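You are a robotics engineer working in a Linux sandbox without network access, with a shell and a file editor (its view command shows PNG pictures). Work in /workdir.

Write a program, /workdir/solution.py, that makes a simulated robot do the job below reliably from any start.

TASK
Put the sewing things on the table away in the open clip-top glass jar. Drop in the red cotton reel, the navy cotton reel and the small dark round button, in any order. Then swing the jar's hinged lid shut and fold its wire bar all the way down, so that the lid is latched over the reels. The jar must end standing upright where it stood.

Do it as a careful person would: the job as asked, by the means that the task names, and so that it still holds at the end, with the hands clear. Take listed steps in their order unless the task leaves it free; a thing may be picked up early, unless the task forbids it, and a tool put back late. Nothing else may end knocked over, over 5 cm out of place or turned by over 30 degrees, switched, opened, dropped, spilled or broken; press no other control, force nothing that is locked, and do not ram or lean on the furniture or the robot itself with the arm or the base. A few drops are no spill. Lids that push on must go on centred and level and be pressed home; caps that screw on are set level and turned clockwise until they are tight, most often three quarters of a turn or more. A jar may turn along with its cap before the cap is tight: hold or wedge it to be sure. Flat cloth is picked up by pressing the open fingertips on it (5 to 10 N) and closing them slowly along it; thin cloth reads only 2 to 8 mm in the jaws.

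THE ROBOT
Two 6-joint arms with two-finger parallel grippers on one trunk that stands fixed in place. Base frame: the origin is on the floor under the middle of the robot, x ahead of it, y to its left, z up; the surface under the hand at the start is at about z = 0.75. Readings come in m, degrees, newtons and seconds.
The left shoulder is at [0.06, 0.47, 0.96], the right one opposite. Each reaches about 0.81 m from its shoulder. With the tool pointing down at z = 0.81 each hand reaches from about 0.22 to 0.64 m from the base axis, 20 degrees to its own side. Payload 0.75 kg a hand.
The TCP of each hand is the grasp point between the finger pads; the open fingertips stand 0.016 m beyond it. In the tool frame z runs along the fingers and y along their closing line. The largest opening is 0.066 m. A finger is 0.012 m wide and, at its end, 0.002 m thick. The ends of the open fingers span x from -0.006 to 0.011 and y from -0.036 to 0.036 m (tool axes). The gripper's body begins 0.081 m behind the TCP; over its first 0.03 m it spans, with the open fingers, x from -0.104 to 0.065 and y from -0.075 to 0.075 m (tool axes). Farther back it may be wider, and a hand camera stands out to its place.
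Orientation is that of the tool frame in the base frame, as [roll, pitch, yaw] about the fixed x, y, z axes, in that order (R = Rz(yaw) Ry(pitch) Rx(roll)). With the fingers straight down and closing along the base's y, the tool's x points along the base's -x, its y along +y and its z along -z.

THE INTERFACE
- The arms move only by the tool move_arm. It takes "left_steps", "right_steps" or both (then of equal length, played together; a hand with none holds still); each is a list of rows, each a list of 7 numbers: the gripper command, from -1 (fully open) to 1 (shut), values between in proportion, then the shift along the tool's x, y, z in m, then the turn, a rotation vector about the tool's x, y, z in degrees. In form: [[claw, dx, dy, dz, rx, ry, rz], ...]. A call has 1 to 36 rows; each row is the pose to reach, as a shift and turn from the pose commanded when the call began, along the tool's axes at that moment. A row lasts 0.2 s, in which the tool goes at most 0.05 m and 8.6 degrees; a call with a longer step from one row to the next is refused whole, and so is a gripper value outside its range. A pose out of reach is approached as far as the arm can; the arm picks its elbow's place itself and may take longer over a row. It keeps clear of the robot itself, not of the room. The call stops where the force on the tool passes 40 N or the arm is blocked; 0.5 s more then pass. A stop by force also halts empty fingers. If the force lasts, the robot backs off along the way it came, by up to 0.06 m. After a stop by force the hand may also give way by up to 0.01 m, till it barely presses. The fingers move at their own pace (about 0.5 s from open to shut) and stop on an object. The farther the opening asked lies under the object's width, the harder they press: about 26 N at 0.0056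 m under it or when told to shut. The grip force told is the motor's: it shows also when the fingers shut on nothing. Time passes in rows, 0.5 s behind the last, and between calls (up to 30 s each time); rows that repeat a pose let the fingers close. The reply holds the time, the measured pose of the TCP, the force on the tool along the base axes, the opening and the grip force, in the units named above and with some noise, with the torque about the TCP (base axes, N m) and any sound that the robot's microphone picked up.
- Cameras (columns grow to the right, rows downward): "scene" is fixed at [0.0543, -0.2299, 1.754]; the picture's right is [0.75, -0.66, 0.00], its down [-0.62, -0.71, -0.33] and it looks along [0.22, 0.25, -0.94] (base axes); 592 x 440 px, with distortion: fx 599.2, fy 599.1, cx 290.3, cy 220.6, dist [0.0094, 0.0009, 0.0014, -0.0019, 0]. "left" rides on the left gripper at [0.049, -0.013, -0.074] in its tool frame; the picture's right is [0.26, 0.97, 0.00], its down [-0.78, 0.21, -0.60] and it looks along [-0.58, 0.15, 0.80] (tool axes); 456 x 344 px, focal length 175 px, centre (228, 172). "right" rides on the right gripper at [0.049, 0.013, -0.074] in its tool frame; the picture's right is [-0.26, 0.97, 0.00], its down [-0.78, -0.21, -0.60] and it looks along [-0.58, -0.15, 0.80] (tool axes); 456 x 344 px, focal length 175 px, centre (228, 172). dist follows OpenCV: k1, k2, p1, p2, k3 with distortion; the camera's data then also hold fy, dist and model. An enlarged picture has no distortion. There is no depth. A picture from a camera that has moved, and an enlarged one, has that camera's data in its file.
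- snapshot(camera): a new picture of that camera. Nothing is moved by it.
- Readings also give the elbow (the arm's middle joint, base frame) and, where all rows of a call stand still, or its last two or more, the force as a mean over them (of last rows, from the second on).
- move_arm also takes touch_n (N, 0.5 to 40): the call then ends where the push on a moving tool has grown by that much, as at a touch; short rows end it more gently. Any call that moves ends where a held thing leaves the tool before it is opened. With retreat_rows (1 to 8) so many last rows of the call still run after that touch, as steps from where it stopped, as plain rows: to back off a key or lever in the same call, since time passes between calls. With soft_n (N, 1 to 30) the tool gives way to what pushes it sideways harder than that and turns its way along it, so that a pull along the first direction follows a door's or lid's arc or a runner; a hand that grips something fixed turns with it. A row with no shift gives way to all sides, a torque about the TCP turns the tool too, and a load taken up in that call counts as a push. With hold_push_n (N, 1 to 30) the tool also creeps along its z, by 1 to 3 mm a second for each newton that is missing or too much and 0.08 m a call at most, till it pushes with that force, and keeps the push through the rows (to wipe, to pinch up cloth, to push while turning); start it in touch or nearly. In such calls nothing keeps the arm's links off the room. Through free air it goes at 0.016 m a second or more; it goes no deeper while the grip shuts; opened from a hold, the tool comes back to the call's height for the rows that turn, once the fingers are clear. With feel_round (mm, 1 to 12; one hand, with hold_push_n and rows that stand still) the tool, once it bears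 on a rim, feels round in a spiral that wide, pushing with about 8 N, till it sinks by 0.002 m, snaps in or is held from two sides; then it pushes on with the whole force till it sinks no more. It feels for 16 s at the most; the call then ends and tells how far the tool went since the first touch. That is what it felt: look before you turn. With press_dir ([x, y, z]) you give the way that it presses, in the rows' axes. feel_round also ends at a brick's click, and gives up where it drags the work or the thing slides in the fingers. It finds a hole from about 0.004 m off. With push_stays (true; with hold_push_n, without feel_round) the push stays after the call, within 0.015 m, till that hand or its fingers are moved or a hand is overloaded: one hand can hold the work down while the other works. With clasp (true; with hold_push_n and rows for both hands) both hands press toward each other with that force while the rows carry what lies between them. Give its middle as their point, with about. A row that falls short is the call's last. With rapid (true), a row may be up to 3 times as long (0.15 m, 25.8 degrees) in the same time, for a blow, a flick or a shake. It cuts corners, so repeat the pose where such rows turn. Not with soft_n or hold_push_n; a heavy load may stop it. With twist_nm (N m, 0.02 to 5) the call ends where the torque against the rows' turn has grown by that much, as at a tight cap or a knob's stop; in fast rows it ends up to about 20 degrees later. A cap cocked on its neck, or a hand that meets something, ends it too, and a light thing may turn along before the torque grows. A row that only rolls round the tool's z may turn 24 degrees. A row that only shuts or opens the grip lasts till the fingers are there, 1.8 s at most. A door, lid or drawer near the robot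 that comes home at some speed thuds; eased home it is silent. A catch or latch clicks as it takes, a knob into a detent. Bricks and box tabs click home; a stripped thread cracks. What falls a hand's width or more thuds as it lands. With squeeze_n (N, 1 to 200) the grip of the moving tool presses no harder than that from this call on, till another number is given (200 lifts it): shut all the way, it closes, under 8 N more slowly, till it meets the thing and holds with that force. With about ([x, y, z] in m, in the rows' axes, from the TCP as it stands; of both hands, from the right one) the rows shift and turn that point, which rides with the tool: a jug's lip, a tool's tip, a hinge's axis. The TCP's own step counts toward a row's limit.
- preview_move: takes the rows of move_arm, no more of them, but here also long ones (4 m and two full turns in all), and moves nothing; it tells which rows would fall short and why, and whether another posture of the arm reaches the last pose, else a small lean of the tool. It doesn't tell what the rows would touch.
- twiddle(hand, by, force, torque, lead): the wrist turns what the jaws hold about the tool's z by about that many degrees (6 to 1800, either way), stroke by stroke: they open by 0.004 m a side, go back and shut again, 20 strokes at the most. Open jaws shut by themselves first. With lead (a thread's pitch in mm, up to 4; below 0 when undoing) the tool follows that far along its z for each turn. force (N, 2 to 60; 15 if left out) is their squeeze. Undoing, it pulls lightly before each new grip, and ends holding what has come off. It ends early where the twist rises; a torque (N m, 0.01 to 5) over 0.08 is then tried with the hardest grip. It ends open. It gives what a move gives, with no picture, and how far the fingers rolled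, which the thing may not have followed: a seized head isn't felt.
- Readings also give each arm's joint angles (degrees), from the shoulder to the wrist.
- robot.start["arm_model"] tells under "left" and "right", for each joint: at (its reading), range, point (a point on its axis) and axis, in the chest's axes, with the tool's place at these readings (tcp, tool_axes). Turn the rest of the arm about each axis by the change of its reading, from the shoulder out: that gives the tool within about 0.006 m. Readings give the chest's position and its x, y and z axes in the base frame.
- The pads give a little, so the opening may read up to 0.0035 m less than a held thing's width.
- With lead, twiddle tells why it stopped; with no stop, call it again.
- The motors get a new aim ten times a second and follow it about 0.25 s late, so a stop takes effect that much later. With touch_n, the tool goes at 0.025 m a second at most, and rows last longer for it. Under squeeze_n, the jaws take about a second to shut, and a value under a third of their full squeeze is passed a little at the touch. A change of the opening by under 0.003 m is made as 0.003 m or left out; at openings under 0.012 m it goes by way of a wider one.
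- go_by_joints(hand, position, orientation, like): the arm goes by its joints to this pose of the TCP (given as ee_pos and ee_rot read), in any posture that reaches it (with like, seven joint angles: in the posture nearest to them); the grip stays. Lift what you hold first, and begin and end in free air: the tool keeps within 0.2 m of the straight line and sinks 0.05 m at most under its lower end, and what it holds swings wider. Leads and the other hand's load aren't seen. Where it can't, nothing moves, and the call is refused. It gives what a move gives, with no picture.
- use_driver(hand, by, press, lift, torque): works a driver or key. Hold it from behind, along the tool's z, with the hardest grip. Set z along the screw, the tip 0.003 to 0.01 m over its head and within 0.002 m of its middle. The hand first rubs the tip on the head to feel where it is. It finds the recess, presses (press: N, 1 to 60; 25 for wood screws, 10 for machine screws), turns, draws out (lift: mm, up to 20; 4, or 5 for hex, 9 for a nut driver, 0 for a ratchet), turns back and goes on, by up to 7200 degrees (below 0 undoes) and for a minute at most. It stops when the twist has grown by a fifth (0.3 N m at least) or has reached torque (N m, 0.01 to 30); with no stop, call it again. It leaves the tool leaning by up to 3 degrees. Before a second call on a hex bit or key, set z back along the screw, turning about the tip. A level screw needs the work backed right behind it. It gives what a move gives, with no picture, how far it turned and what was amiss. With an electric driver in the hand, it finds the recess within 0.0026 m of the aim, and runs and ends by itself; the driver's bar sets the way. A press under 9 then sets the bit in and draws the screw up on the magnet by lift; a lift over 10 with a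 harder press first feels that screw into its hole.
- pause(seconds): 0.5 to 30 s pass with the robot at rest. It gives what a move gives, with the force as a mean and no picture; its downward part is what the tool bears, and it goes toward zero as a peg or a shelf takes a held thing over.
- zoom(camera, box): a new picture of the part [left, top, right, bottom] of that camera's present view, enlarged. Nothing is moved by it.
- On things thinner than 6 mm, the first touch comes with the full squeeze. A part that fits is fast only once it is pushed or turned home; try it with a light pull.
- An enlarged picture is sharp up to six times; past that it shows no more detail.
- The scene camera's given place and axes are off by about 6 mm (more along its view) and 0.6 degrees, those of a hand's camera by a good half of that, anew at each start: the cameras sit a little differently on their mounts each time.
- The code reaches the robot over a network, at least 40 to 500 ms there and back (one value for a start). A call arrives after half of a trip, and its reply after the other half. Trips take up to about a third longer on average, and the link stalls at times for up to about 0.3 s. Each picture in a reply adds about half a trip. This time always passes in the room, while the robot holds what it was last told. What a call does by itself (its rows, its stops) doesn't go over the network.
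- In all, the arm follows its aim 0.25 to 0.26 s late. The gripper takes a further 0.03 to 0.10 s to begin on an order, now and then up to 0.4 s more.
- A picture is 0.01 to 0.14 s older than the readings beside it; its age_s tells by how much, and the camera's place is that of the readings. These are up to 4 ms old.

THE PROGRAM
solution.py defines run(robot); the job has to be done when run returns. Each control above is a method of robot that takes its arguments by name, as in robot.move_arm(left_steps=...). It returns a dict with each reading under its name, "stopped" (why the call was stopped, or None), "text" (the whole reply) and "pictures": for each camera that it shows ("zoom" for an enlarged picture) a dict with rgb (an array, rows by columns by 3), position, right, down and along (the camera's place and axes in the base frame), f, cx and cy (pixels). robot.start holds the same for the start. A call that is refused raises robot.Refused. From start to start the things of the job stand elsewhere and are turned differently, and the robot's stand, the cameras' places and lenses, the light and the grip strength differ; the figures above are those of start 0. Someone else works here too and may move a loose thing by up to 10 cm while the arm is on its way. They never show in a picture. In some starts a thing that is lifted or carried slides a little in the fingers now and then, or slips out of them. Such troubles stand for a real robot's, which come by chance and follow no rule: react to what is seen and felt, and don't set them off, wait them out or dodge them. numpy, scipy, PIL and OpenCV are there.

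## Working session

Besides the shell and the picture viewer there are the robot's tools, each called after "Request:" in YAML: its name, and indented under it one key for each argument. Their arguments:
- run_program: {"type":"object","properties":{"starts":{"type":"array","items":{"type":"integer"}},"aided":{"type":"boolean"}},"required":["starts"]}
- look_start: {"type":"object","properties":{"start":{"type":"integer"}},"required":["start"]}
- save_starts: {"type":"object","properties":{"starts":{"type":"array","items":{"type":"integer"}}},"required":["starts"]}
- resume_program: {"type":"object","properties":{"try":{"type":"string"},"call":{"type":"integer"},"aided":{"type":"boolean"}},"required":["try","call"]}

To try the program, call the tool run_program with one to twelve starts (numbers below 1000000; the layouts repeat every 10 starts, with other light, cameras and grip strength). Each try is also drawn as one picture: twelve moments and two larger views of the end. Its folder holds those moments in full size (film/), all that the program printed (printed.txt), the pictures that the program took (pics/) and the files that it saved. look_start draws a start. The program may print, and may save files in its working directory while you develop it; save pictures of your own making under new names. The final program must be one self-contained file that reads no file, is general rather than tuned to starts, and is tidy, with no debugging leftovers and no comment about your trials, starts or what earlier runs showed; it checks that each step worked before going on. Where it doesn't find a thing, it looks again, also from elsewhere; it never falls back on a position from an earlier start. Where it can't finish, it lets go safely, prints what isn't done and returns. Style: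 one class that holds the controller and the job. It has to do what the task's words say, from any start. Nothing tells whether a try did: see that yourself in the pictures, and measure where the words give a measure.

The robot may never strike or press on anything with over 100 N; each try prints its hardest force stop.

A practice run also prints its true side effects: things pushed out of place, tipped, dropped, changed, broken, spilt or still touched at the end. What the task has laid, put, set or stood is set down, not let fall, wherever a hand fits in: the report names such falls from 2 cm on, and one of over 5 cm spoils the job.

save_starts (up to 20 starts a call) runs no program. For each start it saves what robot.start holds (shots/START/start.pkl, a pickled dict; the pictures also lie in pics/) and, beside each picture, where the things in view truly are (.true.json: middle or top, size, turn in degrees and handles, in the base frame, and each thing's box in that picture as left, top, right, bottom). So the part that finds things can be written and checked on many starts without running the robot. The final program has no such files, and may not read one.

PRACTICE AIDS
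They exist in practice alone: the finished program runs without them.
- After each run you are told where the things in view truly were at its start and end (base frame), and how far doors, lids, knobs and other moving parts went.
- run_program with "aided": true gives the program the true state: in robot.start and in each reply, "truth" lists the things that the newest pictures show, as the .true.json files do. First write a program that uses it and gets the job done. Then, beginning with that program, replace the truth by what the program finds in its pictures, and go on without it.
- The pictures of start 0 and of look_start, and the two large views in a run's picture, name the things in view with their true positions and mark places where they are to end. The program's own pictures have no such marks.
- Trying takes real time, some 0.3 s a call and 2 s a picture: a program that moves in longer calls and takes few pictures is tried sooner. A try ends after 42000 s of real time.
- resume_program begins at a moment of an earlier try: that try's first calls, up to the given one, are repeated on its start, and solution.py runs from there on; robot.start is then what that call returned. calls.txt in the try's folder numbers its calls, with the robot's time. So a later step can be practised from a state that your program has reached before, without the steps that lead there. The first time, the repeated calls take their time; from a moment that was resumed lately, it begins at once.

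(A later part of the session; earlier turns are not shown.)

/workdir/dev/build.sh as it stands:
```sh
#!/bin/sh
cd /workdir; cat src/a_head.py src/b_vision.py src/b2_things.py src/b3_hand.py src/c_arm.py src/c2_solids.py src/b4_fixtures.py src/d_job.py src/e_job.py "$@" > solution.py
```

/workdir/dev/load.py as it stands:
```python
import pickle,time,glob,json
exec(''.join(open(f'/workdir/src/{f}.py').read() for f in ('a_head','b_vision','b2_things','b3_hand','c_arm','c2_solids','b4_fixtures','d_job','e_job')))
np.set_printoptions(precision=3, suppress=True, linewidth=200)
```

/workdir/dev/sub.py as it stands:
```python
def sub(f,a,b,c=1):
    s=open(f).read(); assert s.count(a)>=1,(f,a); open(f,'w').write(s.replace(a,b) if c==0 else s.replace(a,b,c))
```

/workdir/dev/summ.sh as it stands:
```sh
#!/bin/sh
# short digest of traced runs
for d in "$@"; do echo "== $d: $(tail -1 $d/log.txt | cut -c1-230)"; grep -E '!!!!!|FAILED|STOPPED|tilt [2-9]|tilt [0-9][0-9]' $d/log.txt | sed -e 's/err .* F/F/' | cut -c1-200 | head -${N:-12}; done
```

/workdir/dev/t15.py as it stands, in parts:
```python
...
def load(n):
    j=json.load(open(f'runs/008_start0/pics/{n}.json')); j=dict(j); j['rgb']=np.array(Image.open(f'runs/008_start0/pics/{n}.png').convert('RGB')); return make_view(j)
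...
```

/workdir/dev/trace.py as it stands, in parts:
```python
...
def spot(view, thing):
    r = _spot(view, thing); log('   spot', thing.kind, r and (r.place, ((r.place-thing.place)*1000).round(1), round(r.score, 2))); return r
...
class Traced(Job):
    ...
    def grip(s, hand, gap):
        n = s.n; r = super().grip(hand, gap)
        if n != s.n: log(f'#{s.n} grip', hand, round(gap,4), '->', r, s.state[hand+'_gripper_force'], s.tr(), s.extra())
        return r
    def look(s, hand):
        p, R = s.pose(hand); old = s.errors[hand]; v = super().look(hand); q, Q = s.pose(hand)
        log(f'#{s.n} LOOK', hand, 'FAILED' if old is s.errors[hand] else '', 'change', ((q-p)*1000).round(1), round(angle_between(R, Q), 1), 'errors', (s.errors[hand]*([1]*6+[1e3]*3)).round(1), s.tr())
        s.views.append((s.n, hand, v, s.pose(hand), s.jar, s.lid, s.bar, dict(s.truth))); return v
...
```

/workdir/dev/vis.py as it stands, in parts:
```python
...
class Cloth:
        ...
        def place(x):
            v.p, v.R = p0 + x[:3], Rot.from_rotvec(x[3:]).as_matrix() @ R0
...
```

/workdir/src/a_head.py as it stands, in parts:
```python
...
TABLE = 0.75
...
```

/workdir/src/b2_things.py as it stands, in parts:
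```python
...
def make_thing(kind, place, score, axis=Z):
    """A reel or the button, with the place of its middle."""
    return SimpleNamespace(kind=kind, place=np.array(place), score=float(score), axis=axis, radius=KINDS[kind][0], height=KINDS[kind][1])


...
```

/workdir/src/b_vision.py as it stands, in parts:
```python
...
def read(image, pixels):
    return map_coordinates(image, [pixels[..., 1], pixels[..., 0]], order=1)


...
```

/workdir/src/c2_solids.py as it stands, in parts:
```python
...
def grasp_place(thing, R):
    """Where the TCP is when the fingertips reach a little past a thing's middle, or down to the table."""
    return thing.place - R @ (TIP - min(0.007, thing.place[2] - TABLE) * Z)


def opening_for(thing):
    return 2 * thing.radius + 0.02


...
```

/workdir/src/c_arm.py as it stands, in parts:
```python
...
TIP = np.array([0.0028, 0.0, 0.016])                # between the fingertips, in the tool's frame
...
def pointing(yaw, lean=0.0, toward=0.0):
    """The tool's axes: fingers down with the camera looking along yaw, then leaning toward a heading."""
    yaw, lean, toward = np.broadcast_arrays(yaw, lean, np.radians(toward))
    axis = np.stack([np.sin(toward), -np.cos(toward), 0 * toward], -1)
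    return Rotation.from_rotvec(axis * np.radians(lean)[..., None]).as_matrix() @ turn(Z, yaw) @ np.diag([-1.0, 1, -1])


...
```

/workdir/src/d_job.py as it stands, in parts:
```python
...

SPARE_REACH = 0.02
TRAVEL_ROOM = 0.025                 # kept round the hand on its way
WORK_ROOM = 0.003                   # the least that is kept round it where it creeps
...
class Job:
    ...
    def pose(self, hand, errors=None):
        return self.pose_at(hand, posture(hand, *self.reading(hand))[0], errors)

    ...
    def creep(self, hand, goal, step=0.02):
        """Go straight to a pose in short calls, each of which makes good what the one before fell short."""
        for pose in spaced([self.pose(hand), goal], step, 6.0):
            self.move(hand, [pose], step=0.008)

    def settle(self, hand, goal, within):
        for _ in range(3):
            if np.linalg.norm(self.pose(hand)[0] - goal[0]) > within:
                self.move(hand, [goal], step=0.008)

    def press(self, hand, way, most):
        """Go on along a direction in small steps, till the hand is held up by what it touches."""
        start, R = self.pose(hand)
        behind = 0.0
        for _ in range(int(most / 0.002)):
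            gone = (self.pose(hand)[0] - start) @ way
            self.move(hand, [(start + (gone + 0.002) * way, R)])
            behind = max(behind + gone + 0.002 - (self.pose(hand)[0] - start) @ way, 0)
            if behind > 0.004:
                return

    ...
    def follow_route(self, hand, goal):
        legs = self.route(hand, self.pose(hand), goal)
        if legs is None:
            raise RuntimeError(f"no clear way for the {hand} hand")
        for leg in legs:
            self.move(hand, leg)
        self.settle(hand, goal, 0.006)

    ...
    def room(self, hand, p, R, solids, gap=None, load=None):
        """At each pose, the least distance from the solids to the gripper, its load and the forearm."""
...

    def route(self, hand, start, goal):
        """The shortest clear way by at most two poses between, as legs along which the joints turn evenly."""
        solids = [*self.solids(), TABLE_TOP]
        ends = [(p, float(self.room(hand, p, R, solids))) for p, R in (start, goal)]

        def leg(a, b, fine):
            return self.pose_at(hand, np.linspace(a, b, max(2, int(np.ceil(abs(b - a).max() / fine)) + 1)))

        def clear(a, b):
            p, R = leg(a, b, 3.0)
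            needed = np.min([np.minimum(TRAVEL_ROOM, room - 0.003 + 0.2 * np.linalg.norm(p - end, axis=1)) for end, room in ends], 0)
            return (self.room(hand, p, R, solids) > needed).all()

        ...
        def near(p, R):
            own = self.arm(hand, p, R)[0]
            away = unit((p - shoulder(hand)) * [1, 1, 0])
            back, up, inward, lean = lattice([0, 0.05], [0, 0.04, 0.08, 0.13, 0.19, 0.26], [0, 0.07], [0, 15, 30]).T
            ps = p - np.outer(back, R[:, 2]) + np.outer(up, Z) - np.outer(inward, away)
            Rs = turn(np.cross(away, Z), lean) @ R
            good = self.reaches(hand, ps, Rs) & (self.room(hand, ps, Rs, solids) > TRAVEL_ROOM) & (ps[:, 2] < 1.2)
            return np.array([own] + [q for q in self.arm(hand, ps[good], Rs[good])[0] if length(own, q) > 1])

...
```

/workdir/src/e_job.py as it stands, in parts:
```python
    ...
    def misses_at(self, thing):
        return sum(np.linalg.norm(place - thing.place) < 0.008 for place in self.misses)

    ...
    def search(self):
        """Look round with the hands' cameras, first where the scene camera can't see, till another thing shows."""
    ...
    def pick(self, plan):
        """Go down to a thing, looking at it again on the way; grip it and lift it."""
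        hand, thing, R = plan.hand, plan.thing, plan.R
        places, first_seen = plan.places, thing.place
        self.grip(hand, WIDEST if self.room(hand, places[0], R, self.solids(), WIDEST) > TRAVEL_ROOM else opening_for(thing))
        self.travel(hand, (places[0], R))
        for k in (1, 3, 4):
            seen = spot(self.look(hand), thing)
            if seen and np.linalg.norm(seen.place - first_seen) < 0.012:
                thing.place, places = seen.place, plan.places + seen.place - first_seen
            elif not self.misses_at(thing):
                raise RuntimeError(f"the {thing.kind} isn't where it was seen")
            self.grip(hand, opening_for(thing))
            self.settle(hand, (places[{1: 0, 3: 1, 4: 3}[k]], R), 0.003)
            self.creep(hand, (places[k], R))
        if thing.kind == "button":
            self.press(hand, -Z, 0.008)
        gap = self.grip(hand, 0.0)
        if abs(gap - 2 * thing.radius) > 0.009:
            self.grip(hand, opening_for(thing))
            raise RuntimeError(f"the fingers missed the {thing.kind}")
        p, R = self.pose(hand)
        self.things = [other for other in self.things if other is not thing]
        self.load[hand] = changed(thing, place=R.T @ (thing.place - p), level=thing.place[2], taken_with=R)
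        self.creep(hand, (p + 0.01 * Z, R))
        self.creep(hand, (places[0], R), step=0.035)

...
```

```bash
cd /workdir; python3 - <<'E'
exec(open('/workdir/dev/sub.py').read())
sub('src/d_job.py','''        legs = self.route(hand, self.pose(hand), goal)
''','''        legs = next(filter(None, (self.route(hand, self.pose(hand), goal, share * TRAVEL_ROOM) for share in (1, 0.7, 0.4))), None)
''')
sub('src/d_job.py','def route(self, hand, start, goal):','def route(self, hand, start, goal, margin):')
sub('src/d_job.py','np.minimum(TRAVEL_ROOM, room - 0.003','np.minimum(margin, room - 0.003')
sub('src/d_job.py','(self.room(hand, ps, Rs, solids) > TRAVEL_ROOM) & (ps','(self.room(hand, ps, Rs, solids) > margin) & (ps')
sub('src/d_job.py','if behind > 0.004:','if behind > 0.003:')
sub('src/d_job.py','SPARE_REACH = 0.02\n','SPARE_REACH = 0.024                 # nearer to full stretch, the joints\' friction reads as a large force\n')
sub('src/c2_solids.py','''    return thing.place - R @ (TIP - min(0.007, thing.place[2] - TABLE) * Z)''','''    tip = thing.place + 0.007 * R[..., 2]
    lowest = tip[..., 2] - 0.005 * abs(R[..., 2, 0])
    return tip - R @ TIP + np.multiply.outer(np.maximum(TABLE - lowest, 0), Z)''')
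sub('src/e_job.py','''        for k in (1, 3, 4):
            seen = spot(self.look(hand), thing)
            if seen and np.linalg.norm(seen.place - first_seen) < 0.012:
                thing.place, places = seen.place, plan.places + seen.place - first_seen
            elif not self.misses_at(thing):
                raise RuntimeError(f"the {thing.kind} isn't where it was seen")
            self.grip(hand, opening_for(thing))
            self.settle(hand, (places[{1: 0, 3: 1, 4: 3}[k]], R), 0.003)
            self.creep(hand, (places[k], R))
        if thing.kind == "button":
            self.press(hand, -Z, 0.008)
''','''        for here, there in ((0, 1), (1, 3), (3, 4)):
            seen = spot(self.look(hand), thing)
            if seen and np.linalg.norm(seen.place - first_seen) < 0.012:
                thing.place, places = seen.place, plan.places + seen.place - first_seen
            elif not self.misses_at(thing):
                raise RuntimeError(f"the {thing.kind} isn't where it was seen")
            self.grip(hand, opening_for(thing))
            self.settle(hand, (places[here], R), 0.003)
            self.creep(hand, (places[there] + 0.004 * (thing.kind == "button") * Z, R))
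        if thing.kind == "button":
            self.press(hand, -Z, 0.014)
''')
E
python3 - <<'E'
exec(open('/workdir/dev/load.py').read())
th=make_thing('button',[0,0,TABLE+.0025],1)
for l in (0,16,32,48):
    R=pointing(0.,l,0.); print(l,grasp_place(th,R)+R@TIP)
E
dev/build.sh dev/trace.py
```

```text
0 [0.   0.   0.75]
16 [0.002 0.    0.751]
32 [0.004 0.    0.753]
48 [0.005 0.    0.754]
```

Request:
run_program:
  starts: [6,2,3]
  aided: true

```text
start 6: the program ran to its end; ended at 312 s after 220 calls; force stops 0; side effects: none; picture: runs/013_start6/film.png
truly, at the start (base frame, m): red cotton reel middle [0.308, 0.298, 0.767], turned 30.0 degrees; empty preserving jar middle [0.315, 0.174, 0.82], turned 144.0 degrees; navy cotton reel middle [0.314, -0.084, 0.767], turned -171.0 degrees; coat button middle [0.308, 0.051, 0.752], turned 39.0 degrees; empty preserving jar lid middle [0.269, 0.11, 0.932], turned to 115.0 degrees (shut 0.0, open 115.0); empty preserving jar clip middle [0.356, 0.232, 0.888], turned to 110.0 degrees (shut 0.0, open 110.0); coffee mill crank middle [0.6, 0.207, 0.944], turned to -0.0 degrees (shut 0.0, open 360.0); sponge middle [0.43, 0.35, 0.766]; walnut middle [0.578, 0.362, 0.769], turned -120.0 degrees; walnut middle [0.6, 0.325, 0.769], turned 0.0 degrees; walnut dish middle [0.6, 0.35, 0.768], turned -90.0 degrees; walnut middle [0.622, 0.363, 0.769], turned 120.0 degrees
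truly, at the end (base frame, m): red cotton reel middle [0.32, 0.161, 0.772], turned -74.0 degrees; empty preserving jar middle [0.315, 0.174, 0.82], turned 145.0 degrees; navy cotton reel middle [0.302, 0.187, 0.769], turned -147.0 degrees; coat button middle [0.325, 0.193, 0.757], turned -115.0 degrees; empty preserving jar lid middle [0.315, 0.174, 0.899], turned to -0.0 degrees (shut 0.0, open 115.0); empty preserving jar clip middle [0.346, 0.218, 0.858], turned to 0.2 degrees (shut 0.0, open 110.0); sponge middle [0.43, 0.35, 0.766]; coffee mill crank middle [0.6, 0.207, 0.944], turned to -0.0 degrees (shut 0.0, open 360.0); walnut middle [0.578, 0.362, 0.769], turned -120.0 degrees
truly, parts that move: empty preserving jar lid turns from 0 (shut) to 115 (open) degrees: 115 at the start, -0 to 115 on the way, -0 at the end; empty preserving jar clip turns from 0 (shut) to 110 (open) degrees: 110 at the start, 0.2 to 110 on the way, 0.2 at the end; coffee mill crank turns from 0 (shut) to 360 (open) degrees: -0 at the start, -0 to -0 on the way, -0 at the end; nutcracker lever turns from 0 (shut) to 85 (open) degrees: 85 at the start, 85 to 85 on the way, 85 at the end
Setback: the reel isn't where it was seen.

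start 2: the program ran to its end; ended at 283 s after 208 calls; force stops 0; side effects: none; picture: runs/013_start2/film.png
truly, at the start (base frame, m): red cotton reel middle [0.375, 0.072, 0.767], turned 37.0 degrees; empty preserving jar middle [0.41, -0.04, 0.82], turned 126.0 degrees; navy cotton reel middle [0.233, -0.171, 0.767], turned 139.0 degrees; coat button middle [0.41, -0.166, 0.752], turned 159.0 degrees; empty preserving jar lid middle [0.346, -0.087, 0.932], turned to 115.0 degrees (shut 0.0, open 115.0); empty preserving jar clip middle [0.467, 0.002, 0.888], turned to 110.0 degrees (shut 0.0, open 110.0); coffee mill crank middle [0.6, 0.107, 0.944], turned to -0.0 degrees (shut 0.0, open 360.0); sponge middle [0.43, 0.25, 0.766]; hand coffee mill middle [0.6, 0.05, 0.833], turned 0.0 degrees; coffee mill drawer middle [0.6, 0.025, 0.792], turned 0.0 degrees
truly, at the end (base frame, m): red cotton reel middle [0.426, -0.054, 0.769], turned 97.0 degrees; empty preserving jar middle [0.41, -0.04, 0.82], turned 127.0 degrees; navy cotton reel middle [0.401, -0.026, 0.769], turned 11.0 degrees; coat button middle [0.427, -0.028, 0.757], turned 103.0 degrees; empty preserving jar lid middle [0.41, -0.04, 0.899], turned to -0.0 degrees (shut 0.0, open 115.0); empty preserving jar clip middle [0.453, -0.008, 0.858], turned to 0.2 degrees (shut 0.0, open 110.0); sponge middle [0.43, 0.25, 0.766]
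truly, parts that move: empty preserving jar lid turns from 0 (shut) to 115 (open) degrees: 115 at the start, -0 to 115 on the way, -0 at the end; empty preserving jar clip turns from 0 (shut) to 110 (open) degrees: 110 at the start, 0.2 to 110 on the way, 0.2 at the end; coffee mill crank turns from 0 (shut) to 360 (open) degrees: -0 at the start, -0 to -0 on the way, -0 at the end; nutcracker lever turns from 0 (shut) to 85 (open) degrees: 85 at the start, 85 to 85 on the way, 85 at the end

start 3: the program ran to its end; ended at 396 s after 239 calls; force stops 0; side effects: none; picture: runs/013_start3/film.png
truly, at the start (base frame, m): red cotton reel middle [0.488, 0.147, 0.767], turned -35.0 degrees; empty preserving jar middle [0.41, -0.008, 0.82], turned 76.0 degrees; navy cotton reel middle [0.586, -0.204, 0.767], turned -148.0 degrees; coat button middle [0.272, -0.028, 0.752], turned 87.0 degrees; empty preserving jar lid middle [0.334, 0.011, 0.932], turned to 115.0 degrees (shut 0.0, open 115.0); empty preserving jar clip middle [0.479, -0.025, 0.888], turned to 110.0 degrees (shut 0.0, open 110.0); sponge middle [0.53, 0.3, 0.766]
truly, at the end (base frame, m): red cotton reel middle [0.411, -0.016, 0.769], turned -17.0 degrees; empty preserving jar middle [0.41, -0.008, 0.82], turned 76.0 degrees; navy cotton reel middle [0.432, -0.013, 0.792], turned -133.0 degrees; coat button middle [0.393, -0.005, 0.757], turned 19.0 degrees; empty preserving jar lid middle [0.41, -0.008, 0.899], turned to -0.0 degrees (shut 0.0, open 115.0); empty preserving jar clip middle [0.462, -0.021, 0.858], turned to 0.2 degrees (shut 0.0, open 110.0); sponge middle [0.53, 0.3, 0.766]
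truly, parts that move: empty preserving jar lid turns from 0 (shut) to 115 (open) degrees: 115 at the start, -0 to 115 on the way, -0 at the end; empty preserving jar clip turns from 0 (shut) to 110 (open) degrees: 110 at the start, 0.2 to 110 on the way, 0.2 at the end; coffee mill crank turns from 0 (shut) to 360 (open) degrees: -0 at the start, -0 to -0 on the way, -0 at the end
Setback: the reel isn't where it was seen.
```

```bash
cd /workdir; dev/summ.sh runs/013*; python3 - <<'E'
exec(open('/workdir/dev/load.py').read())
ims=[]
for s in (6,2,3):
    d=pickle.load(open(f'runs/013_start{s}/views.pkl','rb')); T=d['maps'][-1][2]
    print(s,{k:(v['centre'],v.get('size')) for k,v in T.items() if not any(w in k for w in ('reel','jar','button','mill','sponge')) and k!='walnut'})
    ims.append(cv2.resize(cv2.imdecode(d['maps'][0][1].rgb,1)[::-1,::-1],None,fx=.53,fy=.53,interpolation=cv2.INTER_AREA))
cv2.imwrite('tmp/m.png',np.hstack(ims)[...,::-1])
E
for s in 6 2 3; do sed -n '/===== fold_bar/,/===== review/p' runs/013_start$s/log.txt | grep -E 'PUSH|bar [0-9]|jar|HEARD' | sed -e 's/ t[0-9]* mv .*err/ err/' -e 's/gap [0-9.]*//' -e 's/\(red\|nav\|coa\)\[[^ ]*//g'| cut -c1-150; done
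```

```text
== runs/013_start2: END 208 calls lid -0.0 bar 0.2 jar [0.41,-0.04,0.82] 37.0 tilt 0 red[0.426,-0.054,0.769]/90 nav[0.401,-0.026,0.769]/90 coa[0.427,-0.028,0.757]/0 spo[0.43,0.25,0.766]/ han[0.6,0.05,0.833]/0
== runs/013_start3: END 239 calls lid -0.0 bar 0.2 jar [0.41,-0.008,0.82] -14.0 tilt 0 red[0.411,-0.016,0.769]/90 nav[0.432,-0.013,0.792]/49 coa[0.393,-0.005,0.757]/180 spo[0.53,0.3,0.766]/ han[0.7,0.1,0.833]/0
!!!!! pick the reel isn't where it was seen
== runs/013_start6: END 220 calls lid -0.0 bar 0.2 jar [0.315,0.174,0.82] 55.0 tilt 0 red[0.32,0.161,0.772]/0 nav[0.302,0.187,0.769]/90 coa[0.325,0.193,0.757]/180 spo[0.43,0.35,0.766]/ han[0.6,0.15,0.833]/0
!!!!! pick the reel isn't where it was seen
6 {'walnut dish': ([0.6, 0.35, 0.768], [0.15, 0.143, 0.037]), 'nutcracker lever': ([0.82, 0.361, 0.932], None), 'lever nutcracker': ([0.82, 0.258, 0.785], [0.12, 0.255, 0.07])}
2 {'teaspoon': ([0.791, -0.06, 0.754], [0.138, 0.031, 0.008]), 'walnut dish': ([0.6, 0.25, 0.768], [0.15, 0.143, 0.037]), 'nutcracker lever': ([0.82, 0.261, 0.932], None), 'lever nutcracker': ([0.82, 0.158, 0.785], [0.12, 0.255, 0.07])}
3 {'teaspoon': ([0.891, -0.01, 0.754], [0.138, 0.031, 0.008]), 'walnut dish': ([0.7, 0.3, 0.768], [0.15, 0.143, 0.037]), 'lever nutcracker': ([0.92, 0.208, 0.785], [0.12, 0.255, 0.07])}
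PUSH wire bar left 1.3 [lean 32 to 180 yaw 0]
#199 err [1.2 0.9 0. ] 0.3 F 7  bar 100.6 
#200 err [ 0.8 -0.1  0.1] 0.2 F 8  bar 91.3 
#201 err [-0.1  0.3  1.2] 0.4 F 8  bar 84.7 
#202 err [ 0.8  0.9 -0.3] 0.4 F 8  bar 74.3 
#203 err [-0.   0.5 -0.9] 0.3 F 9  bar 64.6 
#204 err [0.3 0.4 0.8] 0.2 F 8  bar 58.4 
#205 err [-0.5 -0.7 -0. ] 0.2 F 8  bar 6.3 
#210 err [ 0.1  0.2 -0.3] 0.3 F 7  bar 0.2 HEARD:click
PUSH wire bar left 2.7 [lean 40 to -120 yaw 7]
#187 err [0.9 0.  1.3] 0.3 F 8  bar 106.3 
#188 err [-0.2 -0.  -1.4] 0.3 F 5  bar 91.8 
#189 err [-0.3 -0.2 -0.1] 0.7 F 6  bar 85.0 
#190 err [ 0.1  0.1 -0.1] 0.4 F 6  bar 76.9 
#191 err [ 0.4  1.5 -0.1] 0.2 F 7  bar 69.1 
#192 err [ 0.2  1.  -0.5] 0.2 F 7  bar 59.2 
#193 err [ 0.2 -1.3  1.7] 0.2 F 6  bar 52.9 
#194 err [-0.1  0.2 -0.2] 0.3 F 6  bar 6.8 
#198 err [ 0.  -0.5  1.9] 0.3 F 23  bar 0.2 HEARD:click
PUSH wire bar right 3.2 [lean 56 to 120 yaw 12]
#218 err [-0.2 -0.1  1.9] 0.2 F 11  bar 102.6 
#219 err [-0.2  1.1  0.8] 0.3 F 22  bar 92.1 
#220 err [ 0.2 -0.1 -0.8] 0.3 F 20  bar 80.9 
#221 err [0.7 0.  0.8] 0.2 F 4  bar 76.1 
#222 err [ 0.5 -0.5  0.7] 0.5 F 9  bar 67.1 
#223 err [0.7 0.6 1.1] 0.3 F 7  bar 58.4 
#224 err [-0.3 -0.6 -1.7] 0.2 F 8  bar 5.8 
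#229 err [-0.4  1.1  0.1] 0.2 F 26  bar 0.2 HEARD:click
```

View /workdir/tmp/m.png

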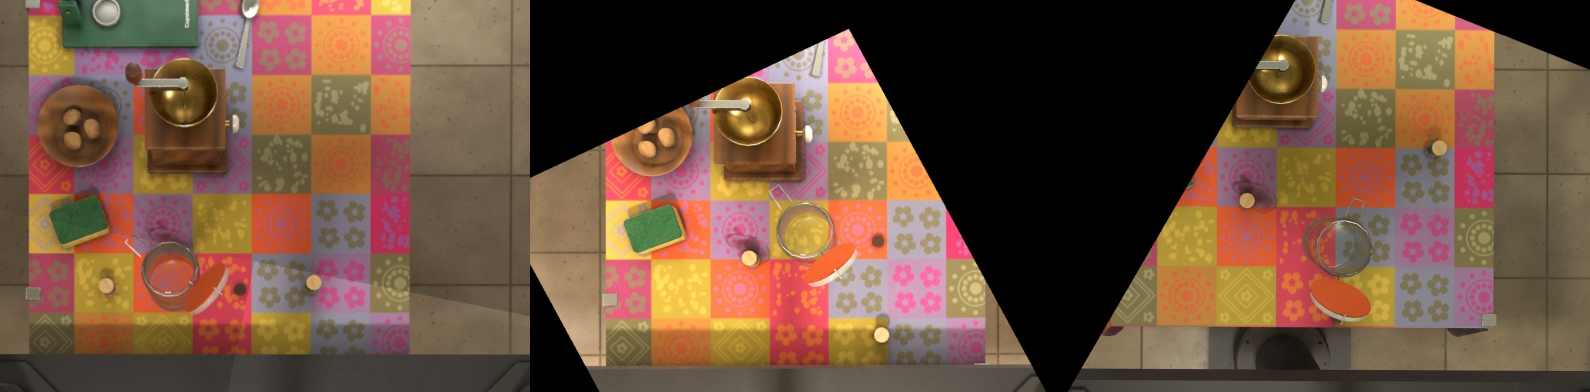

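Request:
run_program:
  starts: [20,21,24,25,27,28,29]
  aided: true

```text
start 20: the program ran to its end; ended at 363 s after 232 calls; force stops 0; side effects: none; picture: runs/014_start20/film.png
truly, at the start (base frame, m): red cotton reel middle [0.404, 0.036, 0.767], turned 158.0 degrees; empty preserving jar middle [0.277, -0.022, 0.82], turned -139.0 degrees; navy cotton reel middle [0.412, -0.271, 0.767], turned -37.0 degrees; coat button middle [0.356, -0.221, 0.752], turned -113.0 degrees; empty preserving jar lid middle [0.328, -0.082, 0.932], turned to 115.0 degrees (shut 0.0, open 115.0); empty preserving jar clip middle [0.231, 0.032, 0.888], turned to 110.0 degrees (shut 0.0, open 110.0); coffee mill crank middle [0.6, 0.107, 0.944], turned to -0.0 degrees (shut 0.0, open 360.0); sponge middle [0.43, 0.25, 0.766]; hand coffee mill middle [0.6, 0.05, 0.833], turned 0.0 degrees; coffee mill drawer middle [0.6, 0.025, 0.792], turned 0.0 degrees
truly, at the end (base frame, m): red cotton reel middle [0.284, -0.041, 0.771], turned 28.0 degrees; empty preserving jar middle [0.277, -0.022, 0.82], turned -140.0 degrees; navy cotton reel middle [0.292, -0.004, 0.769], turned -100.0 degrees; coat button middle [0.268, -0.026, 0.757], turned -76.0 degrees; empty preserving jar lid middle [0.277, -0.022, 0.899], turned to -0.0 degrees (shut 0.0, open 115.0); empty preserving jar clip middle [0.242, 0.019, 0.858], turned to 0.2 degrees (shut 0.0, open 110.0); sponge middle [0.43, 0.25, 0.766]
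truly, parts that move: empty preserving jar lid turns from 0 (shut) to 115 (open) degrees: 115 at the start, -0 to 115 on the way, -0 at the end; empty preserving jar clip turns from 0 (shut) to 110 (open) degrees: 110 at the start, 0.2 to 110 on the way, 0.2 at the end; coffee mill crank turns from 0 (shut) to 360 (open) degrees: -0 at the start, -0 to -0 on the way, -0 at the end; nutcracker lever turns from 0 (shut) to 85 (open) degrees: 85 at the start, 85 to 85 on the way, 85 at the end
Setback: the button isn't where it was seen.

start 21: the program ran to its end; ended at 381 s after 223 calls; force stops 0; side effects: none; picture: runs/014_start21/film.png
truly, at the start (base frame, m): red cotton reel middle [0.451, 0.134, 0.767], turned 7.0 degrees; empty preserving jar middle [0.362, 0.001, 0.82], turned 36.0 degrees; navy cotton reel middle [0.441, -0.121, 0.767], turned -107.0 degrees; coat button middle [0.256, -0.166, 0.752], turned -126.0 degrees; empty preserving jar lid middle [0.316, 0.065, 0.932], turned to 115.0 degrees (shut 0.0, open 115.0); empty preserving jar clip middle [0.404, -0.056, 0.888], turned to 110.0 degrees (shut 0.0, open 110.0); coffee mill crank middle [0.65, 0.157, 0.944], turned to -0.0 degrees (shut 0.0, open 360.0); sponge middle [0.48, 0.3, 0.766]
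truly, at the end (base frame, m): red cotton reel middle [0.372, -0.014, 0.771], turned -136.0 degrees; empty preserving jar middle [0.362, 0.001, 0.82], turned 36.0 degrees; navy cotton reel middle [0.351, 0.021, 0.769], turned -100.0 degrees; empty preserving jar lid middle [0.362, 0.001, 0.899], turned to -0.0 degrees (shut 0.0, open 115.0); empty preserving jar clip middle [0.394, -0.042, 0.858], turned to -0.0 degrees (shut 0.0, open 110.0); sponge middle [0.48, 0.3, 0.766]
truly, parts that move: empty preserving jar lid turns from 0 (shut) to 115 (open) degrees: 115 at the start, -0 to 115 on the way, -0 at the end; empty preserving jar clip turns from 0 (shut) to 110 (open) degrees: 110 at the start, 0 to 110 on the way, -0 at the end; coffee mill crank turns from 0 (shut) to 360 (open) degrees: -0 at the start, -0 to -0 on the way, -0 at the end; nutcracker lever turns from 0 (shut) to 85 (open) degrees: 85 at the start, 85 to 85 on the way, 85 at the end
Setback: the reel isn't where it was seen.

start 24: the program ran to its end; ended at 324 s after 216 calls; force stops 0; side effects: none; picture: runs/014_start24/film.png
truly, at the start (base frame, m): red cotton reel middle [0.213, 0.151, 0.767], turned 43.0 degrees; empty preserving jar middle [0.374, -0.011, 0.82], turned 54.0 degrees; navy cotton reel middle [0.409, -0.224, 0.767], turned 48.0 degrees; coat button middle [0.242, 0.067, 0.752], turned 150.0 degrees; empty preserving jar lid middle [0.31, 0.035, 0.932], turned to 115.0 degrees (shut 0.0, open 115.0); empty preserving jar clip middle [0.431, -0.052, 0.888], turned to 110.0 degrees (shut 0.0, open 110.0); coffee mill crank middle [0.6, 0.157, 0.944], turned to -0.0 degrees (shut 0.0, open 360.0); sponge middle [0.43, 0.3, 0.766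]; hand coffee mill middle [0.6, 0.1, 0.833], turned 0.0 degrees; coffee mill drawer middle [0.6, 0.075, 0.792], turned 0.0 degrees
truly, at the end (base frame, m): red cotton reel middle [0.361, -0.03, 0.769], turned 168.0 degrees; empty preserving jar middle [0.374, -0.011, 0.82], turned 54.0 degrees; navy cotton reel middle [0.371, 0.0, 0.772], turned -100.0 degrees; coat button middle [0.397, 0.005, 0.757], turned 113.0 degrees; empty preserving jar lid middle [0.374, -0.011, 0.899], turned to -0.0 degrees (shut 0.0, open 115.0); empty preserving jar clip middle [0.418, -0.043, 0.858], turned to 0.2 degrees (shut 0.0, open 110.0); sponge middle [0.43, 0.3, 0.766]; coffee mill crank middle [0.6, 0.157, 0.944], turned to -0.0 degrees (shut 0.0, open 360.0)
truly, parts that move: empty preserving jar lid turns from 0 (shut) to 115 (open) degrees: 115 at the start, -0 to 115 on the way, -0 at the end; empty preserving jar clip turns from 0 (shut) to 110 (open) degrees: 110 at the start, 0.2 to 110 on the way, 0.2 at the end; coffee mill crank turns from 0 (shut) to 360 (open) degrees: -0 at the start, -0 to -0 on the way, -0 at the end

start 25: the program ran to its end; ended at 298 s after 211 calls; force stops 0; side effects: none; picture: runs/014_start25/film.png
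truly, at the start (base frame, m): red cotton reel middle [0.295, 0.155, 0.767], turned -57.0 degrees; empty preserving jar middle [0.416, 0.146, 0.82], turned 7.0 degrees; navy cotton reel middle [0.295, -0.146, 0.767], turned -115.0 degrees; coat button middle [0.279, 0.046, 0.752], turned -102.0 degrees; empty preserving jar lid middle [0.406, 0.224, 0.932], turned to 115.0 degrees (shut 0.0, open 115.0); empty preserving jar clip middle [0.425, 0.076, 0.888], turned to 110.0 degrees (shut 0.0, open 110.0); coffee mill crank middle [0.6, 0.157, 0.944], turned to -0.0 degrees (shut 0.0, open 360.0); sponge middle [0.43, 0.3, 0.766]; walnut middle [0.578, 0.312, 0.769], turned -120.0 degrees; walnut middle [0.6, 0.275, 0.769], turned 0.0 degrees; walnut dish middle [0.6, 0.3, 0.768], turned -90.0 degrees; hand coffee mill middle [0.6, 0.1, 0.833], turned 0.0 degrees; walnut middle [0.622, 0.313, 0.769], turned 120.0 degrees; coffee mill drawer middle [0.6, 0.075, 0.792], turned 0.0 degrees
truly, at the end (base frame, m): red cotton reel middle [0.413, 0.134, 0.769], turned 78.0 degrees; empty preserving jar middle [0.417, 0.147, 0.82], turned 6.0 degrees; navy cotton reel middle [0.42, 0.17, 0.769], turned -16.0 degrees; empty preserving jar lid middle [0.417, 0.148, 0.899], turned to -0.0 degrees (shut 0.0, open 115.0); empty preserving jar clip middle [0.423, 0.094, 0.858], turned to 0.2 degrees (shut 0.0, open 110.0); sponge middle [0.43, 0.3, 0.766]; coffee mill crank middle [0.6, 0.157, 0.944], turned to -0.0 degrees (shut 0.0, open 360.0)
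truly, parts that move: empty preserving jar lid turns from 0 (shut) to 115 (open) degrees: 115 at the start, -0 to 115 on the way, -0 at the end; empty preserving jar clip turns from 0 (shut) to 110 (open) degrees: 110 at the start, 0.2 to 110 on the way, 0.2 at the end; coffee mill crank turns from 0 (shut) to 360 (open) degrees: -0 at the start, -0 to -0 on the way, -0 at the end; nutcracker lever turns from 0 (shut) to 85 (open) degrees: 85 at the start, 85 to 85 on the way, 85 at the end

start 27: the program ran to its end; ended at 337 s after 250 calls; force stops 0; side effects: none; picture: runs/014_start27/film.png
truly, at the start (base frame, m): red cotton reel middle [0.31, 0.339, 0.767], turned 39.0 degrees; empty preserving jar middle [0.415, 0.153, 0.82], turned -154.0 degrees; navy cotton reel middle [0.355, -0.216, 0.767], turned 8.0 degrees; coat button middle [0.275, 0.137, 0.752], turned 100.0 degrees; empty preserving jar lid middle [0.449, 0.082, 0.932], turned to 115.0 degrees (shut 0.0, open 115.0); empty preserving jar clip middle [0.384, 0.217, 0.888], turned to 110.0 degrees (shut 0.0, open 110.0); coffee mill crank middle [0.6, 0.207, 0.944], turned to -0.0 degrees (shut 0.0, open 360.0); sponge middle [0.43, 0.35, 0.766]; hand coffee mill middle [0.6, 0.15, 0.833], turned 0.0 degrees; walnut middle [0.578, 0.362, 0.769], turned -120.0 degrees; walnut middle [0.6, 0.325, 0.769], turned 0.0 degrees
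truly, at the end (base frame, m): red cotton reel middle [0.412, 0.131, 0.776], turned -21.0 degrees; empty preserving jar middle [0.415, 0.152, 0.82], turned -154.0 degrees; navy cotton reel middle [0.419, 0.175, 0.769], turned -179.0 degrees; coat button middle [0.386, 0.141, 0.757], turned 164.0 degrees; empty preserving jar lid middle [0.415, 0.152, 0.899], turned to -0.0 degrees (shut 0.0, open 115.0); empty preserving jar clip middle [0.392, 0.201, 0.858], turned to 0.2 degrees (shut 0.0, open 110.0); sponge middle [0.43, 0.35, 0.766]; coffee mill crank middle [0.6, 0.207, 0.944], turned to -0.0 degrees (shut 0.0, open 360.0); walnut middle [0.578, 0.362, 0.769], turned -120.0 degrees
truly, parts that move: empty preserving jar lid turns from 0 (shut) to 115 (open) degrees: 115 at the start, -0 to 115 on the way, -0 at the end; empty preserving jar clip turns from 0 (shut) to 110 (open) degrees: 110 at the start, 0.2 to 110 on the way, 0.2 at the end; coffee mill crank turns from 0 (shut) to 360 (open) degrees: -0 at the start, -0 to -0 on the way, -0 at the end

start 28: the program ran to its end; ended at 301 s after 224 calls; force stops 0; side effects: none; picture: runs/014_start28/film.png
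truly, at the start (base frame, m): red cotton reel middle [0.351, 0.202, 0.767], turned 69.0 degrees; empty preserving jar middle [0.322, 0.044, 0.82], turned -30.0 degrees; navy cotton reel middle [0.379, -0.145, 0.767], turned -4.0 degrees; coat button middle [0.443, -0.07, 0.752], turned 55.0 degrees; empty preserving jar lid middle [0.361, 0.113, 0.932], turned to 115.0 degrees (shut 0.0, open 115.0); empty preserving jar clip middle [0.287, -0.018, 0.888], turned to 110.0 degrees (shut 0.0, open 110.0); coffee mill crank middle [0.6, 0.157, 0.944], turned to -0.0 degrees (shut 0.0, open 360.0); sponge middle [0.43, 0.3, 0.766]
truly, at the end (base frame, m): red cotton reel middle [0.311, 0.062, 0.771], turned 178.0 degrees; empty preserving jar middle [0.323, 0.045, 0.82], turned -30.0 degrees; navy cotton reel middle [0.32, 0.023, 0.769], turned 164.0 degrees; empty preserving jar lid middle [0.323, 0.045, 0.899], turned to -0.0 degrees (shut 0.0, open 115.0); empty preserving jar clip middle [0.296, -0.002, 0.858], turned to -0.0 degrees (shut 0.0, open 110.0); sponge middle [0.43, 0.3, 0.766]
truly, parts that move: empty preserving jar lid turns from 0 (shut) to 115 (open) degrees: 115 at the start, -0 to 115 on the way, -0 at the end; empty preserving jar clip turns from 0 (shut) to 110 (open) degrees: 110 at the start, -0 to 110 on the way, -0 at the end; coffee mill crank turns from 0 (shut) to 360 (open) degrees: -0 at the start, -0 to -0 on the way, -0 at the end
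Setback: the reel isn't where it was seen.

start 29: the program ran to its end; ended at 318 s after 211 calls; force stops 0; side effects: none; picture: runs/014_start29/film.png
truly, at the start (base frame, m): red cotton reel middle [0.328, 0.115, 0.767], turned -136.0 degrees; empty preserving jar middle [0.407, -0.004, 0.82], turned -81.0 degrees; navy cotton reel middle [0.503, -0.084, 0.767], turned -106.0 degrees; coat button middle [0.459, -0.153, 0.752], turned -11.0 degrees; empty preserving jar lid middle [0.485, 0.008, 0.932], turned to 115.0 degrees (shut 0.0, open 115.0); empty preserving jar clip middle [0.337, -0.015, 0.888], turned to 110.0 degrees (shut 0.0, open 110.0); coffee mill crank middle [0.65, 0.157, 0.944], turned to -0.0 degrees (shut 0.0, open 360.0); sponge middle [0.48, 0.3, 0.766]
truly, at the end (base frame, m): red cotton reel middle [0.412, -0.025, 0.769], turned -174.0 degrees; empty preserving jar middle [0.408, -0.004, 0.82], turned -81.0 degrees; navy cotton reel middle [0.396, 0.014, 0.769], turned 150.0 degrees; coat button middle [0.421, 0.005, 0.757], turned 27.0 degrees; empty preserving jar lid middle [0.408, -0.004, 0.899], turned to -0.0 degrees (shut 0.0, open 115.0); empty preserving jar clip middle [0.355, -0.013, 0.858], turned to 0.2 degrees (shut 0.0, open 110.0); sponge middle [0.48, 0.3, 0.766]
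truly, parts that move: empty preserving jar lid turns from 0 (shut) to 115 (open) degrees: 115 at the start, -0 to 115 on the way, -0 at the end; empty preserving jar clip turns from 0 (shut) to 110 (open) degrees: 110 at the start, 0.2 to 110 on the way, 0.2 at the end; coffee mill crank turns from 0 (shut) to 360 (open) degrees: -0 at the start, -0 to -0 on the way, -0 at the end
```

```bash
cd /workdir; dev/summ.sh runs/014* | sed 's/ spo.*//'; grep -h -c 'floor_changed True' runs/01[34]*/log.txt | tr '\n' ' '; grep -h 'floor_changed False' runs/01[34]*/log.txt | wc -l; grep -h PUSH runs/014*/log.txt; grep -h ' F [3-9][0-9] ' runs/01[34]*/log.txt | wc -l;  grep -h 'LOOK' runs/01[34]*/log.txt | python3 -c "
import sys,re,numpy as np
v=[np.linalg.norm(np.array(re.search(r'change \[([^\]]*)',l).group(1).split(),float)) for l in sys.stdin]; print(len(v),np.percentile(v,[50,75,90,97,100]))"
```

```text
== runs/014_start20: END 232 calls lid -0.0 bar 0.2 jar [0.277,-0.022,0.82] -230.0 tilt 0 red[0.284,-0.041,0.771]/99 nav[0.292,-0.004,0.769]/90 coa[0.268,-0.026,0.757]/0
!!!!! pick the button isn't where it was seen
== runs/014_start21: END 223 calls lid -0.0 bar -0.0 jar [0.362,0.001,0.82] -54.0 tilt 0 red[0.372,-0.014,0.771]/100 nav[0.351,0.021,0.769]/90 coa[0.378,0.008,0.757]/0
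!!!!! pick the reel isn't where it was seen
#97 LOOK right FAILED change [0. 0. 0.] 0.0 errors [ -0.8  -0.3   0.3   1.8  -3.5  -2.9 -20.2 -10.1   1.2] nav[0.36,0.0,0.968]/18
== runs/014_start24: END 216 calls lid -0.0 bar 0.2 jar [0.374,-0.011,0.82] -36.0 tilt 0 red[0.361,-0.03,0.769]/90 nav[0.371,0.0,0.772]/0 coa[0.397,0.005,0.757]/0
== runs/014_start25: END 211 calls lid -0.0 bar 0.2 jar [0.417,0.147,0.82] -84.0 tilt 0 red[0.413,0.134,0.769]/90 nav[0.42,0.17,0.769]/90 coa[0.398,0.171,0.757]/180
== runs/014_start27: END 250 calls lid -0.0 bar 0.2 jar [0.415,0.152,0.82] -244.0 tilt 0 red[0.412,0.131,0.776]/45 nav[0.419,0.175,0.769]/90 coa[0.386,0.141,0.757]/0
== runs/014_start28: END 224 calls lid -0.0 bar -0.0 jar [0.323,0.045,0.82] -120.0 tilt 0 red[0.311,0.062,0.771]/99 nav[0.32,0.023,0.769]/90 coa[0.325,0.051,0.757]/0
!!!!! pick the reel isn't where it was seen
== runs/014_start29: END 211 calls lid -0.0 bar 0.2 jar [0.408,-0.004,0.82] -171.0 tilt 0 red[0.412,-0.025,0.769]/90 nav[0.396,0.014,0.769]/90 coa[0.421,0.005,0.757]/0
3 3 3 3 3 3 3 3 3 3 0
PUSH lid right 2.4 [lean 16 to 30 yaw -89]
PUSH wire bar left 2.4 [lean 32 to -180 yaw -0]
PUSH lid left 3.0 [lean 32 to -30 yaw 86]
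PUSH wire bar right 2.0 [lean 40 to 165 yaw 4]
PUSH lid left 3.0 [lean 24 to -45 yaw 87]
PUSH wire bar right 1.7 [lean 40 to 150 yaw 7]
PUSH lid left 3.3 [lean 8 to -15 yaw 90]
PUSH wire bar right 2.1 [lean 40 to 165 yaw 4]
PUSH lid right 5.3 [lean 56 to -30 yaw 89]
PUSH wire bar left 1.6 [lean 40 to 165 yaw 4]
PUSH lid left 3.3 [lean 16 to 0 yaw 90]
PUSH wire bar right 2.5 [lean 40 to 150 yaw 7]
PUSH lid left 6.4 [lean 48 to 90 yaw -90]
PUSH wire bar left 2.0 [lean 40 to 180 yaw 0]
17
219 [ 0.78102497  2.71924422  5.04240006 10.23585439 15.03130068]
```

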